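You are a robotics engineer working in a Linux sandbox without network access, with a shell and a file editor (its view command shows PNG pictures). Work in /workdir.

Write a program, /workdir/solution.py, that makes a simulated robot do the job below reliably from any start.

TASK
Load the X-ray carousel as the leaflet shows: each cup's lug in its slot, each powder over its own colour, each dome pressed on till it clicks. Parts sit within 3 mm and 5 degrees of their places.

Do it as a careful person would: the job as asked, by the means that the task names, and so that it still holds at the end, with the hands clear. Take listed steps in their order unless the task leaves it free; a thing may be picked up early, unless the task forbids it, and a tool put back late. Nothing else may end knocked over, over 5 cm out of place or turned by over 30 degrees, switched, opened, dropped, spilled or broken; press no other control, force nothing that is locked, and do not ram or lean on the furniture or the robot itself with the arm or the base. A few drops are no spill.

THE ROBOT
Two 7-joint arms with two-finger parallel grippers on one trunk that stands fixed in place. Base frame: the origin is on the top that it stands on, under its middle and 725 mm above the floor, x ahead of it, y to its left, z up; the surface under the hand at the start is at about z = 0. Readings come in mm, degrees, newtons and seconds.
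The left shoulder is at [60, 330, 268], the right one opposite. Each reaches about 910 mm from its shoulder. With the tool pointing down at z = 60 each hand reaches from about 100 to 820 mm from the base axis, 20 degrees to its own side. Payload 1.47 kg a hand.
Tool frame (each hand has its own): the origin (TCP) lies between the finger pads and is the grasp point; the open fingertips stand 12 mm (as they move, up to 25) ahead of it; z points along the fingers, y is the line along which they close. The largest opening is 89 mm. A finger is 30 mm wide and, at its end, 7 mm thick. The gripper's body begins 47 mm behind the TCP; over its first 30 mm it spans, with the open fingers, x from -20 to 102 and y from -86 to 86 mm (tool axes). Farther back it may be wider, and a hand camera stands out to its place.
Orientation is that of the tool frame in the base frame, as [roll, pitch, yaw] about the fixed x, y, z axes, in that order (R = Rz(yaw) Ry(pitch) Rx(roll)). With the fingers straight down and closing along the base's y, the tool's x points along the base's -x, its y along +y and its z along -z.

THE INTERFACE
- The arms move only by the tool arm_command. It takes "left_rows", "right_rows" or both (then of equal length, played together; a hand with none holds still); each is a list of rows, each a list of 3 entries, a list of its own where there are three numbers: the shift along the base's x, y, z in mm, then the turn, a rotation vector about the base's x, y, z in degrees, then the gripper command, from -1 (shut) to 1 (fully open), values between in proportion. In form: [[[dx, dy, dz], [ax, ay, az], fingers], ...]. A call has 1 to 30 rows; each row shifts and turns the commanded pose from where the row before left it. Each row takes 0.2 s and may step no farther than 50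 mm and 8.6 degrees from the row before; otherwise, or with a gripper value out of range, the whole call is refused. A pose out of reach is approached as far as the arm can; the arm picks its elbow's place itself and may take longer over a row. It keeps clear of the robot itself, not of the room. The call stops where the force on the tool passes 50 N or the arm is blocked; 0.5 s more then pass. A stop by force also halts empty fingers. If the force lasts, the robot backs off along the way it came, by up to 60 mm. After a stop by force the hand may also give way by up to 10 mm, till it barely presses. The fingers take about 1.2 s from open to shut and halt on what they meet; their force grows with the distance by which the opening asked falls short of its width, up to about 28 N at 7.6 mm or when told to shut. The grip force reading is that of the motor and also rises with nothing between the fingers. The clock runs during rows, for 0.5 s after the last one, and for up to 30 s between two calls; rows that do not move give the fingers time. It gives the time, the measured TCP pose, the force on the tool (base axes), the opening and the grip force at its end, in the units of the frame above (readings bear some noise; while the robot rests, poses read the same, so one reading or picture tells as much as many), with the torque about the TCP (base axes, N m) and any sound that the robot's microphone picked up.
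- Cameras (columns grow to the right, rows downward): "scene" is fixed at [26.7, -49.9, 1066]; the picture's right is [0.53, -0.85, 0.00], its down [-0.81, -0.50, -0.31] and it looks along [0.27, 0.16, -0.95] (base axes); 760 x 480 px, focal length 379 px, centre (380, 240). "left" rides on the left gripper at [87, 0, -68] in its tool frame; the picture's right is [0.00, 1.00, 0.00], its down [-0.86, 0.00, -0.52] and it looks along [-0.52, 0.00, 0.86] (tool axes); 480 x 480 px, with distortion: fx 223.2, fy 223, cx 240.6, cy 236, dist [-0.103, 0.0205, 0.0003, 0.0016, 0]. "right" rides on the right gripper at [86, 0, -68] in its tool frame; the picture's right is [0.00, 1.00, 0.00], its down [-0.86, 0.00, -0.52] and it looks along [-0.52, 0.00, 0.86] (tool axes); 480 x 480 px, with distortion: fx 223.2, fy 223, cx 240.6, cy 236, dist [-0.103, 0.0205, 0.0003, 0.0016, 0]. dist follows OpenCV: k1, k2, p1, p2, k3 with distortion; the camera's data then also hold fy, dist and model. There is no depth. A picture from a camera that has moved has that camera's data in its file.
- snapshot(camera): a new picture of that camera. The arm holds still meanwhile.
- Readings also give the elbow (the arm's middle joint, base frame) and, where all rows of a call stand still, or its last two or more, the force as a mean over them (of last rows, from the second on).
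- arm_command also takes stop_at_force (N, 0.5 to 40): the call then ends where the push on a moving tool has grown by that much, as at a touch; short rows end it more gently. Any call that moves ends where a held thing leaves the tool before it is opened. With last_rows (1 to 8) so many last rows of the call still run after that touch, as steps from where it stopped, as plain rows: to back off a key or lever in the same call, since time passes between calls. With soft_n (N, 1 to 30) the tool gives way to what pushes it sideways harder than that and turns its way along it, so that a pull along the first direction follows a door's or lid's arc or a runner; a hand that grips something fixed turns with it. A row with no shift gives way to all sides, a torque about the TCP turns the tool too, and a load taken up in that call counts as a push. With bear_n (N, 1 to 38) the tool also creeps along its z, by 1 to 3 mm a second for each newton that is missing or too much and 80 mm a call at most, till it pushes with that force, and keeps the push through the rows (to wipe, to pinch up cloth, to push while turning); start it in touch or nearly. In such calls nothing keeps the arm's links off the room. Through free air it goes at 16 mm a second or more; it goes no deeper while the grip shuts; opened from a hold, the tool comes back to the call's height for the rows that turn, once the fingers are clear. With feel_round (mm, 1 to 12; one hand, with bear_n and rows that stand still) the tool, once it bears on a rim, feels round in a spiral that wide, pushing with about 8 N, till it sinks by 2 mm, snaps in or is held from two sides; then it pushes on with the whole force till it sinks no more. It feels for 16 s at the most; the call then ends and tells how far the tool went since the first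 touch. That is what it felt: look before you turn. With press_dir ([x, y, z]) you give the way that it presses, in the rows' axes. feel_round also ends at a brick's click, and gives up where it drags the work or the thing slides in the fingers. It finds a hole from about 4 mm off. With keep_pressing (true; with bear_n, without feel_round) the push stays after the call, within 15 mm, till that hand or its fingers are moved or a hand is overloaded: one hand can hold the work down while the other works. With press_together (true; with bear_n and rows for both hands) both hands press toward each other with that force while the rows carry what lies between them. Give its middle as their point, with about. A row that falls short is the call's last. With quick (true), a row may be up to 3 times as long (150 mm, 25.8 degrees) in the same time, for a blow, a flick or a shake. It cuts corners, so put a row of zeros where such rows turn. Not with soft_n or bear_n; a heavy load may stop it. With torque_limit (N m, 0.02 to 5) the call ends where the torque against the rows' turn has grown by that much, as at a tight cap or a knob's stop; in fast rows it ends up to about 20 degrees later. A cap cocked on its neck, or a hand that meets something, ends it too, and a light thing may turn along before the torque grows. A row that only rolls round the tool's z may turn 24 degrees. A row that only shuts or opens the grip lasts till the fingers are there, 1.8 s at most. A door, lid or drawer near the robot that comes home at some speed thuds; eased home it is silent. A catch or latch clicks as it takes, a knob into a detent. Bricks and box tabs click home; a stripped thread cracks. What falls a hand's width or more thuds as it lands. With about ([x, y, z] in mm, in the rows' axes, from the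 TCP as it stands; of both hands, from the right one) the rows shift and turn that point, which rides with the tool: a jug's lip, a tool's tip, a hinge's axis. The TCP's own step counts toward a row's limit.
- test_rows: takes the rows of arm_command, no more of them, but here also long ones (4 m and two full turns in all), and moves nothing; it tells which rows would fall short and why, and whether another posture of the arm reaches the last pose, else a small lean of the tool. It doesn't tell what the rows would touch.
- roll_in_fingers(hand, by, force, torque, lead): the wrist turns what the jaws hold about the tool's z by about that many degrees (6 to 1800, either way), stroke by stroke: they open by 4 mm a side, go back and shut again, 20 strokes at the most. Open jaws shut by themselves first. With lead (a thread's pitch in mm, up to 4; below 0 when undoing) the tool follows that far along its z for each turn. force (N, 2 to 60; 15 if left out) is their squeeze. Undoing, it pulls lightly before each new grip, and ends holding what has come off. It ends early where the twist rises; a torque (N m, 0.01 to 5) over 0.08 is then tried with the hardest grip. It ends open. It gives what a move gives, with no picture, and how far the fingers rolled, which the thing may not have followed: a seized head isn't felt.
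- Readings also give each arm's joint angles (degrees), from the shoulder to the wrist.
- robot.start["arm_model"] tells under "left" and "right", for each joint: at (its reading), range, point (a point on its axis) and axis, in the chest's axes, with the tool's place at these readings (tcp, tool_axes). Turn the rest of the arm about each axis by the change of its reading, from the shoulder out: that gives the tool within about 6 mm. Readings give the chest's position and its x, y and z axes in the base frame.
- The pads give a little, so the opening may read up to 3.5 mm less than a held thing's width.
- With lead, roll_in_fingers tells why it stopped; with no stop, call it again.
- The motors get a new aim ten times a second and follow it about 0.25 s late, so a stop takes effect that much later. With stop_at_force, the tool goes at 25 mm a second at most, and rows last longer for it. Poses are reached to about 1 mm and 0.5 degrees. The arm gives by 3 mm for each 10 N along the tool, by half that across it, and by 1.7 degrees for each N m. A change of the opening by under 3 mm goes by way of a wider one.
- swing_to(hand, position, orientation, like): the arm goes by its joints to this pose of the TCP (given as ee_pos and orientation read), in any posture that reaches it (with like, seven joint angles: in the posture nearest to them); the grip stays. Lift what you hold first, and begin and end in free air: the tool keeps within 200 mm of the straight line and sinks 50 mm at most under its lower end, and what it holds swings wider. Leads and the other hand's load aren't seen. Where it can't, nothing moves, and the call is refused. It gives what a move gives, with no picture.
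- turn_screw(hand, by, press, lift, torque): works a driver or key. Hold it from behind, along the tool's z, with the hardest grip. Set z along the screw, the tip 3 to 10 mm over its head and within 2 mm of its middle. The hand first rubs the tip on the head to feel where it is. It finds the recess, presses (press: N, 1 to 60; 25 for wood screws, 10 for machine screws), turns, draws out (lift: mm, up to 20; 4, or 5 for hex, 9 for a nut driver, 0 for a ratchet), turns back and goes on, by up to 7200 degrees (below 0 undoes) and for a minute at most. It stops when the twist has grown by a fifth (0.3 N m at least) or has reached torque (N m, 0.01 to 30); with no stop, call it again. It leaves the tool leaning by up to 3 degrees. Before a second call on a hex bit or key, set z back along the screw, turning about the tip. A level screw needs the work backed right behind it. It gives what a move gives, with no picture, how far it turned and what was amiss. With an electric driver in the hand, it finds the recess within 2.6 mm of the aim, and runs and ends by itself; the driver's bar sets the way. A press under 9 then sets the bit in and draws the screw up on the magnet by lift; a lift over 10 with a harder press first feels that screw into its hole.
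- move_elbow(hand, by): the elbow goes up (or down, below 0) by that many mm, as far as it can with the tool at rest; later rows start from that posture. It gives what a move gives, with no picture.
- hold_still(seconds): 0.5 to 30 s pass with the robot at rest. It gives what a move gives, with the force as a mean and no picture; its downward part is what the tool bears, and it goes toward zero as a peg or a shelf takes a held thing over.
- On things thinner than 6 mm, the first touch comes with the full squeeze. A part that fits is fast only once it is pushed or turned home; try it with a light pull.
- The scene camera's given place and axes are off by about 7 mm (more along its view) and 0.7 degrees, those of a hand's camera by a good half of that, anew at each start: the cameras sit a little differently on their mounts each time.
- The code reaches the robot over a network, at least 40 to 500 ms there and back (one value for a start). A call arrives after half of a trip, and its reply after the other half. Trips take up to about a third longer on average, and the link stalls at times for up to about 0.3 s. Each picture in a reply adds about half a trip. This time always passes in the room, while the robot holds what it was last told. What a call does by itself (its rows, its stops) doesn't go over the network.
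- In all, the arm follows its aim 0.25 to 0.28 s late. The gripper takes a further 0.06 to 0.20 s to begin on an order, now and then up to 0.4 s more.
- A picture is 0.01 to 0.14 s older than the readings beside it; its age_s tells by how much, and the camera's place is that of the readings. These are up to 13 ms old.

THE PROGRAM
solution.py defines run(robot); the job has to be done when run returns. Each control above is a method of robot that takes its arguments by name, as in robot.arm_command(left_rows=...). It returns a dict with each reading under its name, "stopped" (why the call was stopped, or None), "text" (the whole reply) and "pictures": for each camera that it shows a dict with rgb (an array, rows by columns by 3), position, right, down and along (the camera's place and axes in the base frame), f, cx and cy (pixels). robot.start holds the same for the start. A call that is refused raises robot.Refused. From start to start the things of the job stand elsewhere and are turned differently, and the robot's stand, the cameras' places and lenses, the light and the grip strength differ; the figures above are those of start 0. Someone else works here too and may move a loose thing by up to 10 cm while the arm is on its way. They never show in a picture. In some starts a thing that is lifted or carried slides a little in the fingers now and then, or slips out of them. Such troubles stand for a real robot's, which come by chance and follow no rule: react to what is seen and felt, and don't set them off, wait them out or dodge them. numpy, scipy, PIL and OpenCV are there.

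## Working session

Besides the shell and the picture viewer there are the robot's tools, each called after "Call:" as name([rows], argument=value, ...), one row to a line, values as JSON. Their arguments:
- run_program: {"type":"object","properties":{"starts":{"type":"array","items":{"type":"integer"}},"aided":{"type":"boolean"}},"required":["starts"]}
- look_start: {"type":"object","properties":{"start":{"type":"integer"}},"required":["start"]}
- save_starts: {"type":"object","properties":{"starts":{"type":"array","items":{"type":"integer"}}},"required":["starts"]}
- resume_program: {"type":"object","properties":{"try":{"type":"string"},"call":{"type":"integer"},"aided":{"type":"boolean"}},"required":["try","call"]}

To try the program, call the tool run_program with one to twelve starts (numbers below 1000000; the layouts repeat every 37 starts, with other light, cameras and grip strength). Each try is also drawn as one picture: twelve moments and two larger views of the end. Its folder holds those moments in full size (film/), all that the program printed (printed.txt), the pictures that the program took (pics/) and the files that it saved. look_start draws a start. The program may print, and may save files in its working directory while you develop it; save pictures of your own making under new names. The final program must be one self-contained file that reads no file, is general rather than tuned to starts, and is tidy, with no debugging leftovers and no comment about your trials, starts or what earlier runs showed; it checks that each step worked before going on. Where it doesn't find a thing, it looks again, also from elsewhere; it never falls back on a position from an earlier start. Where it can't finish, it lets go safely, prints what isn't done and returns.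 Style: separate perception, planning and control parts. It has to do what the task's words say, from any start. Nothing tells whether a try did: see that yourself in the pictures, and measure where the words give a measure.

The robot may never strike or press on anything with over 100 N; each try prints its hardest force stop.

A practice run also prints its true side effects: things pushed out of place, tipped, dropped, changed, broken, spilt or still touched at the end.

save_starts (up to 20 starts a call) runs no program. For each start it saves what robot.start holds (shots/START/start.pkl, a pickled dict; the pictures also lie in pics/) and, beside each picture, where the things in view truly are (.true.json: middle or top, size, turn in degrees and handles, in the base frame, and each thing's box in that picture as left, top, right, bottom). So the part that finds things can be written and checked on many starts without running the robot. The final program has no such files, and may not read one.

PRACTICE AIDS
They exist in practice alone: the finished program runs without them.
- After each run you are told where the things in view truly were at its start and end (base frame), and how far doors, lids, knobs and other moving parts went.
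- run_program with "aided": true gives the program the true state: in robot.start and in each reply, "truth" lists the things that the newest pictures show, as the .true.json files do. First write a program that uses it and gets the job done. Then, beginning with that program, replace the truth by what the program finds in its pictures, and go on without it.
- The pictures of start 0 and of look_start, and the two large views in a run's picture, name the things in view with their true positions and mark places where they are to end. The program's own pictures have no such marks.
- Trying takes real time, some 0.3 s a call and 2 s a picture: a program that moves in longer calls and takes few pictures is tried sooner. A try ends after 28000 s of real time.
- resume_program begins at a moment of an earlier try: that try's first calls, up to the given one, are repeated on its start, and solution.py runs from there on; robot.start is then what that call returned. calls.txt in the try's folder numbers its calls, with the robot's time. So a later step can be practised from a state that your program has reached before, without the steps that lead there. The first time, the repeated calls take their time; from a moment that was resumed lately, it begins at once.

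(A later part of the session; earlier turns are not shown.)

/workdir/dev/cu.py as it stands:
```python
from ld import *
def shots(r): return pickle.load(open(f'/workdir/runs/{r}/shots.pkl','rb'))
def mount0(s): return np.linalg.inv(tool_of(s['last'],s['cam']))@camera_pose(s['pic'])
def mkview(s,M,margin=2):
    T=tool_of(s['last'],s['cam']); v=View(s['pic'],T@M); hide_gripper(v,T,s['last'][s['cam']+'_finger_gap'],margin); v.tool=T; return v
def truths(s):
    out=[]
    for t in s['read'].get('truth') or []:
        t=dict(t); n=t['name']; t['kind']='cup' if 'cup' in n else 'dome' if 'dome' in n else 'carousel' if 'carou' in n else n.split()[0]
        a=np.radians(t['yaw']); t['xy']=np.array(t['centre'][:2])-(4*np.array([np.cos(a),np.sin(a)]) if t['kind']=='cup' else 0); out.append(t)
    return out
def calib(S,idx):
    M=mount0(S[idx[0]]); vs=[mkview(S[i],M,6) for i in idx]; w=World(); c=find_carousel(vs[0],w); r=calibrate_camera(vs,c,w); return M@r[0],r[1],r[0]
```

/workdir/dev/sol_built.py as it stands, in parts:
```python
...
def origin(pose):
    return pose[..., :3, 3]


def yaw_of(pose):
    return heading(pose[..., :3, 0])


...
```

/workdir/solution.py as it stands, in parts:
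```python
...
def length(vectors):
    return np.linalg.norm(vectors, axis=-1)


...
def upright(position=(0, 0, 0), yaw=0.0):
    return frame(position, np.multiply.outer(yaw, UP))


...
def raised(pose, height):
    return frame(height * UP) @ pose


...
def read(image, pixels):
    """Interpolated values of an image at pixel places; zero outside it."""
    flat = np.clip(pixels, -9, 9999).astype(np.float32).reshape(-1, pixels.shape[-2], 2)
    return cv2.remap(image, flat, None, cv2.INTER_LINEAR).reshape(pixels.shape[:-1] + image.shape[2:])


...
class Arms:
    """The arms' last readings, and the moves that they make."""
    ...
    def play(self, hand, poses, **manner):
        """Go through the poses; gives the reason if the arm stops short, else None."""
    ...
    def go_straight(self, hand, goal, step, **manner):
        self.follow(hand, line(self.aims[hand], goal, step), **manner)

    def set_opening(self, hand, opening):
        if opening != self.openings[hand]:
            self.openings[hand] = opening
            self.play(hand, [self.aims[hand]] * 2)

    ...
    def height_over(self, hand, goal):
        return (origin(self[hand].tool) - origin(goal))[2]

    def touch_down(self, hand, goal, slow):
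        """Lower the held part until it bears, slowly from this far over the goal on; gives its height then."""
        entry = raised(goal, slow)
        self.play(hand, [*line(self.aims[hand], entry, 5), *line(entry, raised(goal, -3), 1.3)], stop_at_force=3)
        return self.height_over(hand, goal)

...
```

```bash
cd /workdir && sed -n '61,127p' runs/025_start277/log.txt | grep -v touch_down | sed -E 's/J \[[^]]*\]//; s/STOP.*HELD/S/; s/\{.stop_at_force.: 3\}//; s/arm_c l//; s/ +/ /g' | cut -c1-170 | grep -v " n3 \["; cat > dev/q3.py <<'E'
from cu import *
o=[]
for r,ids in (('025_start277',None),('025_start265',None)):
  S=shots(r)
  ids=[i for i,s in enumerate(S) if 'sight_carousel' in s['tag'] and s['held'][0]=='cup']
  for i in ids:
    s=S[i]; t=[t for t in s['read']['truth'] if 'carou' in t['name']][0]; C=S[i+1]['carousel']
    print(r[-3:],i,t['centre'][:2],t['yaw']+45,origin(C)[:2],round(yaw_of(C),1),end=' | ')
E
cd dev; python3 q3.py
```

```text
 reach_for -> green cost 6 [483.4 222. 0. ] yaw 22.0 tilt 0.0 tool [436.9 -14.3 31.3 36.3 -0. ] | TRUE sample cup err [0.1 0.5 0. ] yaw 22.0 tilt 0
 #52 t88.9 n5 [483.4 223.1 61.3] [179.7 -0.1 22.1] F [0.3 0.3 0.3] gap 57.3 
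 #53 t91.3 n9 {'stop_at_force': 6} [483.1 222.3 31.9] [179.7 -0.1 22.1] F [ 0.3 0.4 -0.7] gap 57.3 
 #54 t93.2 n2 [483.8 222.2 32.1] [-180. 0.1 22.1] F [-0.6 0.2 0.8] gap 43.9 
 #55 snap 11 left
 pick -> [-0.35, -0.0, 32.1] pitch -0.1 spin -0.0
 #56 t95.0 n5 [483.6 222. 79.6] [-180. 0.1 22.1] F [-0.4 -0.2 -0.9] gap 43.9 HELD d[ 0.3 -0.6 -0.5] yaw -0 tilt 0
 #58 t97.0 n6 [434.6 176.6 80.1] [-179.9 0. 0.7] F [-0.5 -0.5 -0.5] gap 43.9 HELD d[-0.2 -0.3 0. ] yaw 0 tilt 0
 #59 snap 12 left
 check_grip -> True [-0.35, -0.0, 32.1] pitch -0.1 spin -0.1| TRUE sample cup err [ 0.3 -0.3 -0. ] yaw 1.0 tilt 0
insert green (0,) carousel [381.9 175.9 0. ] yaw 90.6 tilt 0.0
 #60 t100.1 n16 [435.4 176.4 48.4] [-179.9 0.1 0.7] F [-0.9 0.3 -0.5] gap 43.9 S d[ 0. -0.5 0.3] yaw 0 tilt 0
 #62 t103.2 n11 [435.7 177.1 49. ] [-179.9 0.1 1.4] F [-0.3 -0.6 -0.1] gap 43.9 S d[-0.3 0.2 -0.1] yaw -1 tilt 1
 #64 t106.6 n11 [434.7 176.1 48.2] [-179.8 0.2 -0.8] F [ 0.9 1.4 -1.2] gap 43.9 S d[-0.3 0.1 0.1] yaw -0 tilt 2
 #66 t110.0 n11 [435.1 176.4 48.1] [180. 0. 2.4] F [-0.2 -0.4 0.1] gap 43.9 S d[ 0.3 -0.4 0. ] yaw -1 tilt 3
 #68 t113.2 n11 [435.5 176.3 47.9] [-180. 0.1 -1.5] F [-0.3 -0.3 -0.5] gap 43.9 S d[-0.1 0.2 -0.2] yaw -1 tilt 3
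 insert -> False
 #69 t114.6 n4 [435.8 176.2 79.9] [-180. 0. -1.6] F [ 0.1 0. -0.5] gap 43.9 HELD d[ 0.6 0.1 -0.2] yaw -1 tilt 3
 #72 snap 13 left
 check_grip -> True [-0.35, -0.0, 32.1] pitch -0.1 spin -0.2| TRUE sample cup err [-0. 0.4 1. ] yaw 1.0 tilt 3
insert green (1,) carousel [382. 176. 0.] yaw 90.6 tilt 0.0
 #73 t119.4 n16 [434.9 176.4 47.1] [180. 0.1 0.8] F [-1. 0.5 -1. ] gap 43.9 S d[ 0.5 0.5 -0. ] yaw -0 tilt 3
 #75 t122.7 n11 [436. 176.7 48.6] [-180. 0.2 2.3] F [-2. 0.1 0.1] gap 43.9 S d[ 0.4 -0.1 -0.5] yaw -1 tilt 4
 #77 t126.1 n11 [435. 176.3 47.2] [-180. 0.1 -1.9] F [-0.3 -0.7 -1.5] gap 43.9 S d[ 0.4 0.2 -0.9] yaw -0 tilt 6
 #79 t129.6 n11 [435.1 176.7 47.5] [179.9 0. 3.5] F [-1. -1. 0.9] gap 43.9 S d[ 0.3 -0.1 -0.6] yaw -1 tilt 6
 #80 t130.9 n4 [435.3 176.7 53.5] [179.8 0. -2.3] F [-0.1 0.5 -0.6] gap 43.9 HELD d[ 0.1 -0.5 -0.6] yaw 0 tilt 6
 #81 t133.0 n11 [435.6 176.1 48.4] [179.8 0. -2.8] F [ 0.6 -0.3 -0.9] gap 43.9 S d[-0.2 -0.1 -0.7] yaw -0 tilt 7
 insert -> False
 #82 t134.4 n4 [436.2 176. 79.6] [-179.9 0.3 -2.8] F [0.1 0.7 0.1] gap 43.9 HELD d[ 0.3 -0.1 -0.5] yaw -0 tilt 6
 #85 snap 14 left
 check_grip -> True [-0.35, -0.0, 32.1] pitch -0.1 spin -0.1| TRUE sample cup err [-0.6 -0.2 2.6] yaw 1.0 tilt 6
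insert green (2,) carousel [381.9 175.8 0. ] yaw 90.6 tilt 0.0
 #86 t139.4 n16 [434.7 176.4 46.4] [-179.9 0.4 0.5] F [-0.6 0.1 0.3] gap 43.9 S d[-0.2 0.5 -0.7] yaw 0 tilt 7
 #88 t142.6 n11 [437. 176.7 48.5] [-179.8 -0.2 3. ] F [-1. -1.3 0.1] gap 43.9 S d[ 0.3 -0. -0.6] yaw -0 tilt 8
 #90 t146.2 n11 [433.8 176.3 46.5] [179.8 0.1 -2. ] F [ 0. -1.6 -0.4] gap 43.9 S d[ 0.6 0.1 -0.6] yaw -0 tilt 7
 #91 t147.5 n4 [434.6 177.4 53.2] [-179.8 0.5 4.6] F [ 0. -0.3 0. ] gap 43.9 HELD d[-0. -0.2 -0.9] yaw 0 tilt 7
 #92 t149.9 n11 [434.9 176.6 47.1] [179.8 0.1 4.6] F [-0.7 -0.7 -0.1] gap 43.9 S d[ 0.5 -0.1 -1. ] yaw 0 tilt 7
 #93 t151.3 n4 [435.4 175.7 52.9] [-179.6 0. -3.6] F [ 0.6 0.1 -0.3] gap 43.9 HELD d[-0.1 -0.4 -0.2] yaw -0 tilt 8
 #94 t153.6 n11 [435.6 176.1 47.5] [-179.6 0. -3.6] F [-0.9 0.9 0.4] gap 43.9 S d[-0.2 0. -0.6] yaw -0 tilt 8
 #95 t159.8 n3 {'bear_n': 8, 'feel_round': 3} [431.2 178.6 46.4] [179.8 -0.9 -3.2] F [-1. 1.9 1.8] gap 43.9 S d[-0.1 0.3 -0.6] yaw 0 tilt 8
 insert -> False
277 5 [382.0, 176.0] 90.0 [381.94 175.74] 90.5 | 277 12 [382.0, 176.0] 90.0 [381.88 175.87] 90.6 | 277 13 [382.0, 176.0] 90.0 [381.96 175.98] 90.6 | 277 14 [382.0, 176.0] 90.0 [381.92 175.83] 90.6 | 277 25 [380.0, 177.0] 91.0 [379.9  176.73] 91.6 | 277 33 [380.0, 177.0] 91.0 [380.33 177.45] 91.5 | 277 40 [380.0, 177.0] 91.0 [379.77 177.11] 91.5 | 265 7 [338.0, 237.0] -57.0 [338.01 236.81] -57.7 | 265 8 [338.0, 237.0] -58.0 [337.79 237.25] -57.7 | 265 12 [338.0, 237.0] -58.0 [337.39 237.21] -57.5 | 265 16 [338.0, 237.0] -58.0 [337.31 236.73] -57.8 | 265 17 [337.0, 237.0] -58.0 [337.11 236.99] -58.1 | 265 21 [337.0, 237.0] -58.0 [337.22 237.71] -57.6 | 265 22 [337.0, 237.0] -58.0 [336.87 237.85] -57.7 | 265 23 [337.0, 237.0] -58.0 [337.14 237.75] -57.7 | 265 34 [337.0, 236.0] -57.0 [336.45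 236.5 ] -57.5 | 
```

```bash
cd /workdir && sed -n '27,33p' runs/025_start277/log.txt | cut -c1-150; cat > dev/exp1.py <<'E'


def run(robot):
    np.set_printoptions(suppress=True, precision=1)
    A = Arms(robot); h = 'left'; A.openings[h] = 0
    def tr():
        T = A.reading['truth']; c = [t for t in T if 'carou' in t['name']][0]
        u = min([t for t in T if 'cup' in t['name']], key=lambda t: length(t['centre'] - origin(A[h].tool)))
        return f"car {c['centre'][:2]} {c['yaw']} cup {u['yaw']} t{u['tilt']}"
    def regrip():
        A.set_opening(h, 52); A.set_opening(h, 0); return A[h].tool
    def rel(G):
        D = np.linalg.inv(upright(origin(G), yaw_of(G))) @ A[h].tool
        return f"{origin(D)} {yaw_of(D):.1f}"
    G = regrip()
    for dx, dy, dyaw in [(0,0,.6),(0,0,1.2),(0,0,1.8),(0,0,2.4),(0,0,-.6),(0,0,-1.2),(0,0,-1.8),(0,0,-2.4),(0,0,-3.2),(.5,0,0),(1,0,0),(1.5,0,0),(-.5,0,0),(-1,0,0),(-1.5,0,0),(0,1,0),(0,1.6,0),(0,-1,0),(0,-1.6,0)]:
        P = upright(origin(G), yaw_of(G)); mv = lambda x, y, a: P @ upright([x, y, 0], a) @ np.linalg.inv(P) @ G
        aim = mv(dx, dy, dyaw)
        A.go_straight(h, raised(A.aims[h], 9), 10); A.go_straight(h, raised(aim, 9), 10)
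        z = A.touch_down(h, aim, slow=9); o = f"{dx, dy, dyaw} {rel(G)}"
        if z > 1.5:
            S = A.aims[h]
            A.play(h, [S @ upright(yaw=a) for a in 3.5 * np.sin(np.linspace(0, 2 * np.pi, 21))] + [S] * 3, bear_n=2, press_dir=[0, 0, -1])
            o += f" SWEEP {rel(G)} {tr()}"
            z = A.height_over(h, G)
            if z > 1.5:
                A.go_straight(h, raised(A.aims[h], 4), 10); A.go_straight(h, raised(G, 9), 10); z = A.touch_down(h, G, slow=9); o += f' BACK {z:.1f}'
            if z < 1.5: G = regrip()
        print(o)
E
cat src/[1-8]_*.py dev/exp1.py > solution.py
```

```text
insert red (0,) carousel [381.9 175.7   0. ] yaw 90.5 tilt 0.0
   #27 t54.9 arm_c l n16 {'stop_at_force': 3} [382.1 228.6  43.2] [179.9   0.1  70.2] F [ 0.3 -0.4  0.3] gap 43.9 J [  6  -2  11 156   1  26  87] STOP
  touch_down -> off [ 0.6 -0.4  0.1]
  insert -> True
leave left
   #28 t56.3 arm_c l n2  [382.1 228.7  43.1] [179.9   0.1  70.3] F [-0.8  1.1 -0.5] gap 53.9 J [  6  -2  11 156   1  26  87]   HELD d[ 0.6 -0.2 -0. ] 
   #29 t58.1 arm_c l n6  [381.6 228.7 105. ] [179.9   0.1  70.2] F [0.  0.6 0.3] gap 53.9 J [  7 -14  11 154   4  40  85]   
```

Call:
resume_program(try="025_start277", call=27, aided=true)

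```text
start 277: the program ran to its end; ended at 271 s after 117 calls; force stops 0; side effects: xrd cup2 is still touched; picture: runs/026_start277/film.png
truly, at the start (base frame, mm): sample carousel middle [382.0, 176.0, 19.0], turned 45.0 degrees; sample cup middle [414.0, 513.0, 11.0], turned 180.0 degrees; blue powder sample middle [339.0, 12.0, 7.0], turned 161.0 degrees; sample cup middle [814.0, 334.0, 11.0], turned -134.0 degrees; red powder sample middle [113.0, -51.0, 7.0], turned -67.0 degrees; sample cup middle [572.0, 265.0, 11.0], turned 142.0 degrees; green powder sample middle [288.0, -144.0, 7.0], turned 97.0 degrees; sample cup middle [470.0, 428.0, 11.0], turned 38.0 degrees; yellow powder sample middle [99.0, 106.0, 7.0], turned -18.0 degrees; sample dome middle [645.0, 365.0, 12.0], turned 106.0 degrees; sample dome middle [794.0, 499.0, 12.0], turned 63.0 degrees; sample dome middle [289.0, 69.0, 12.0], turned -69.0 degrees; leaflet middle [599.0, -4.0, 133.0], turned -129.0 degrees
truly, at the end (base frame, mm): sample carousel middle [382.0, 176.0, 19.0], turned 44.0 degrees; sample cup middle [414.0, 513.0, 11.0], turned 180.0 degrees; blue powder sample middle [339.0, 12.0, 7.0], turned 161.0 degrees; sample cup middle [814.0, 334.0, 11.0], turned -134.0 degrees; red powder sample middle [113.0, -51.0, 7.0], turned -67.0 degrees; sample cup middle [383.0, 234.0, 23.0], turned 88.0 degrees; green powder sample middle [288.0, -144.0, 7.0], turned 97.0 degrees; sample cup middle [470.0, 428.0, 11.0], turned 38.0 degrees; yellow powder sample middle [99.0, 106.0, 7.0], turned -18.0 degrees; sample dome middle [645.0, 365.0, 12.0], turned 106.0 degrees; sample dome middle [794.0, 499.0, 12.0], turned 63.0 degrees; sample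 dome middle [289.0, 69.0, 12.0], turned -69.0 degrees; leaflet middle [599.0, -4.0, 133.0], turned -129.0 degrees
(0, 0, 0.6) [0.2 0.1 0. ] 0.5
(0, 0, 1.2) [ 0.  -0.1 -0.1] 1.2
(0, 0, 1.8) [-0.1 -0.3 -0.1] 1.9
(0, 0, 2.4) [0.3 0.  4.1] 2.4 SWEEP [ 0.4  0.1 -0.1] 2.7 car [382.0, 176.0] 46.0 cup 91.0 t0
(0, 0, -0.6) [0.2 0.5 0.1] -0.7
(0, 0, -1.2) [-0.3 -0.1  5.3] -1.2 SWEEP [-0.1  0.5  1.4] -1.3 car [382.0, 176.0] 46.0 cup 89.0 t3
(0, 0, -1.8) [0.2 0.8 9.4] -1.8 SWEEP [ 0.6 -0.2  9.4] -1.7 car [382.0, 176.0] 45.0 cup 89.0 t0 BACK 9.2
(0, 0, -2.4) [ 0.3 -0.   9.1] -2.3 SWEEP [0.1 0.3 8.9] -2.3 car [382.0, 176.0] 45.0 cup 89.0 t0 BACK 9.2
(0, 0, -3.2) [-0.2  1.1  8.9] -3.1 SWEEP [-0.2  0.   8.7] -3.1 car [382.0, 176.0] 45.0 cup 90.0 t0 BACK 8.7
(0.5, 0, 0) [-1.4 -0.2 10.9] 0.1 SWEEP [ 0.  -0.  11.7] 0.4 car [382.0, 176.0] 45.0 cup 91.0 t5 BACK 8.8
(1, 0, 0) [ 1.  -0.3  8.5] -0.1 SWEEP [ 1.  -0.4  8.4] -0.1 car [382.0, 176.0] 45.0 cup 90.0 t0 BACK 8.6
(1.5, 0, 0) [1.1 0.1 8.4] -0.1 SWEEP [1.4 0.2 8.3] 0.2 car [382.0, 176.0] 45.0 cup 90.0 t0 BACK 8.4
(-0.5, 0, 0) [ 0.6 -0.2 11.8] -0.3 SWEEP [-0.4 -0.1 13.1] -0.2 car [382.0, 176.0] 45.0 cup 88.0 t3 BACK 8.2
(-1, 0, 0) [-1.3  0.3 10.8] 0.4 SWEEP [-0.5  0.   8. ] -0.0 car [382.0, 176.0] 45.0 cup 89.0 t0 BACK 8.3
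(-1.5, 0, 0) [-0.8 -0.4  8. ] 0.0 SWEEP [-1.3 -0.2  7.9] 0.3 car [382.0, 176.0] 45.0 cup 89.0 t0 BACK 7.9
(0, 1, 0) [-0.6  0.5  7.9] -0.1 SWEEP [0.1 1.3 7.9] 0.1 car [381.0, 177.0] 45.0 cup 89.0 t0 BACK 7.7
(0, 1.6, 0) [0.4 0.9 7.8] 0.1 SWEEP [-0.2  1.4  7.6] -0.1 car [381.0, 177.0] 45.0 cup 90.0 t0 BACK 7.6
(0, -1, 0) [-0.1  0.2  7.9] 0.1 SWEEP [-0.  -0.9  7.7] 0.2 car [382.0, 176.0] 44.0 cup 88.0 t0 BACK 7.8
(0, -1.6, 0) [-0.  -0.9  7.8] 0.2 SWEEP [ 0.  -1.4  7.7] 0.3 car [382.0, 176.0] 44.0 cup 88.0 t0 BACK 7.6
```

```bash
cd /workdir && grep -n -B2 "insert -> True" runs/025_start265/log.txt | cut -c1-130 | head -4; python3 - <<'E'
s=open('/workdir/dev/exp1.py').read()
s=s.replace("A.set_opening(h, 52); A.set_opening(h, 0); return A[h].tool","A.set_opening(h, 52); A.go_straight(h, raised(A.aims[h], 43.3 - A.aims[h][2, 3]), 5); A.set_opening(h, 0); return A[h].tool")
import re
s=re.sub(r"in \[\(0,0,.6\).*\]:","in [(.5,0,0),(.8,0,0),(1.1,0,0),(1.5,0,0),(-.5,0,0),(-.8,0,0),(-1.1,0,0),(-1.5,0,0),(0,.6,-1.3),(0,1,-2.2),(0,1.4,-3.1),(0,-.6,1.3),(0,-1,2.2),(0,-1.4,3.1),(0,0,3),(0,0,-3),(0,0,4),(0,0,-4),(0,0,3),(0,0,-3)]:",s)
open('/workdir/dev/exp1.py','w').write(s)
E
cat src/[1-8]_*.py dev/exp1.py > solution.py
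```

```text
66-   #54 t113.9 arm_c l n16 {'stop_at_force': 3} [365.5 192.7  43.5] [179.9   0.  -57.1] F [0.1 0.3 0.3] gap 43.7 J [ 20  -3   5 
67-  touch_down -> off [-0.5  0.1  0.2]
68:  insert -> True
--
```

Call:
resume_program(try="025_start265", call=54, aided=true)

```text
start 265: the program ran to its end; ended at 426 s after 137 calls; force stops 0; side effects: xrd cup2 is still touched; picture: runs/027_start265/film.png
truly, at the start (base frame, mm): sample carousel middle [338.0, 237.0, 19.0], turned -102.0 degrees; sample cup middle [305.0, 442.0, 11.0], turned -4.0 degrees; blue powder sample middle [161.0, 326.0, 7.0], turned 89.0 degrees; sample cup middle [503.0, 475.0, 11.0], turned -58.0 degrees; red powder sample middle [97.0, -16.0, 7.0], turned -162.0 degrees; sample cup middle [394.0, 396.0, 11.0], turned -24.0 degrees; green powder sample middle [147.0, 169.0, 7.0], turned 65.0 degrees; sample cup middle [280.0, 545.0, 11.0], turned -103.0 degrees; yellow powder sample middle [336.0, 38.0, 7.0], turned 36.0 degrees; sample dome middle [209.0, 417.0, 12.0], turned -58.0 degrees; sample dome middle [338.0, 685.0, 12.0], turned -3.0 degrees; sample dome middle [442.0, -80.0, 12.0], turned -128.0 degrees; sample dome middle [267.0, -145.0, 12.0], turned 179.0 degrees; leaflet middle [591.0, 190.0, 133.0], turned -97.0 degrees
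truly, at the end (base frame, mm): sample carousel middle [336.0, 237.0, 19.0], turned -98.0 degrees; sample cup middle [339.0, 354.0, 11.0], turned 11.0 degrees; blue powder sample middle [161.0, 326.0, 7.0], turned 89.0 degrees; sample cup middle [503.0, 475.0, 11.0], turned -58.0 degrees; red powder sample middle [97.0, -16.0, 7.0], turned -162.0 degrees; sample cup middle [371.0, 192.0, 23.0], turned -55.0 degrees; green powder sample middle [147.0, 169.0, 7.0], turned 65.0 degrees; sample cup middle [280.0, 545.0, 11.0], turned -103.0 degrees; yellow powder sample middle [336.0, 38.0, 7.0], turned 36.0 degrees; sample dome middle [209.0, 417.0, 12.0], turned -58.0 degrees; sample dome middle [338.0, 685.0, 12.0], turned -3.0 degrees; sample dome middle [442.0, -80.0, 12.0], turned -128.0 degrees; sample dome middle [267.0, -145.0, 12.0], turned 179.0 degrees; leaflet middle [591.0, 190.0, 133.0], turned -97.0 degrees
(0.5, 0, 0) [-0.   0.  -0.1] 0.0
(0.8, 0, 0) [ 0.5 -0.2 -0.1] 0.0
(1.1, 0, 0) [0.8 0.5 5.4] 0.0 SWEEP [1.1 0.6 0. ] 0.1 car [338.0, 237.0] -103.0 cup -57.0 t0
(1.5, 0, 0) [ 1.3 -0.5  5.6] 0.0 SWEEP [ 0.9 -0.   5.1] -0.2 car [338.0, 237.0] -103.0 cup -57.0 t0 BACK 4.6
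(-0.5, 0, 0) [-0.1  0.1  5. ] -0.3 SWEEP [-0.   0.5  0.2] -0.1 car [338.0, 237.0] -102.0 cup -57.0 t0
(-0.8, 0, 0) [-0.6 -0.1  5.1] -0.0 SWEEP [-0.6  0.2  0. ] 0.1 car [338.0, 237.0] -102.0 cup -57.0 t0
(-1.1, 0, 0) [-0.1  0.3  4.7] -0.0 SWEEP [-0.6  0.5 -0.1] -0.1 car [338.0, 238.0] -102.0 cup -57.0 t0
(-1.5, 0, 0) [-1.5  0.8  5.7] 0.0 SWEEP [-1.4  0.6  5.4] 0.2 car [338.0, 238.0] -102.0 cup -56.0 t0 BACK 4.4
(0, 0.6, -1.3) [-0.2  1.4  5.1] -1.2 SWEEP [-0.3  1.5  0. ] -1.0 car [338.0, 238.0] -101.0 cup -57.0 t0
(0, 1, -2.2) [0.4 1.  5.5] -2.2 SWEEP [0.4 0.3 1.1] -2.2 car [338.0, 238.0] -101.0 cup -59.0 t0
(0, 1.4, -3.1) [-0.8  1.7  6.7] -3.2 SWEEP [-0.8  2.1  6.8] -3.3 car [338.0, 238.0] -101.0 cup -62.0 t0 BACK 5.5
(0, -0.6, 1.3) [-0.4 -0.9  4.8] 1.3 SWEEP [-0.8 -1.   0.2] 1.6 car [338.0, 238.0] -101.0 cup -57.0 t1
(0, -1, 2.2) [ 0.  -0.4  0.2] 2.0
(0, -1.4, 3.1) [-0.3 -0.9  5.1] 3.0 SWEEP [-0.4 -1.   5.2] 3.5 car [338.0, 238.0] -102.0 cup -53.0 t0 BACK 0.1
(0, 0, 3) [0.1 0.7 6.3] 2.8 SWEEP [0.3 1.2 0.1] 3.0 car [337.0, 237.0] -99.0 cup -54.0 t0
(0, 0, -3) [-0.5  0.7  1.8] -3.0 SWEEP [-0.4  0.  -0.3] -2.9 car [337.0, 238.0] -101.0 cup -56.0 t0
(0, 0, 4) [-0.6 -0.7  5.8] 3.8 SWEEP [-0.1  0.3  0.1] 4.1 car [336.0, 237.0] -98.0 cup -52.0 t1
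(0, 0, -4) [ 0.3 -0.2  5.7] -3.9 SWEEP [0.4 0.2 4.3] -3.8 car [336.0, 237.0] -98.0 cup -56.0 t4 BACK 3.6
(0, 0, 3) [0.8 0.1 5.3] 3.2 SWEEP [ 0.2 -0.6  5.5] 3.3 car [336.0, 237.0] -98.0 cup -49.0 t3 BACK 1.1
(0, 0, -3) [0.4 0.1 4.7] -2.7 SWEEP [ 0.2 -0.1 -0.2] -2.7 car [336.0, 237.0] -98.0 cup -55.0 t0
```

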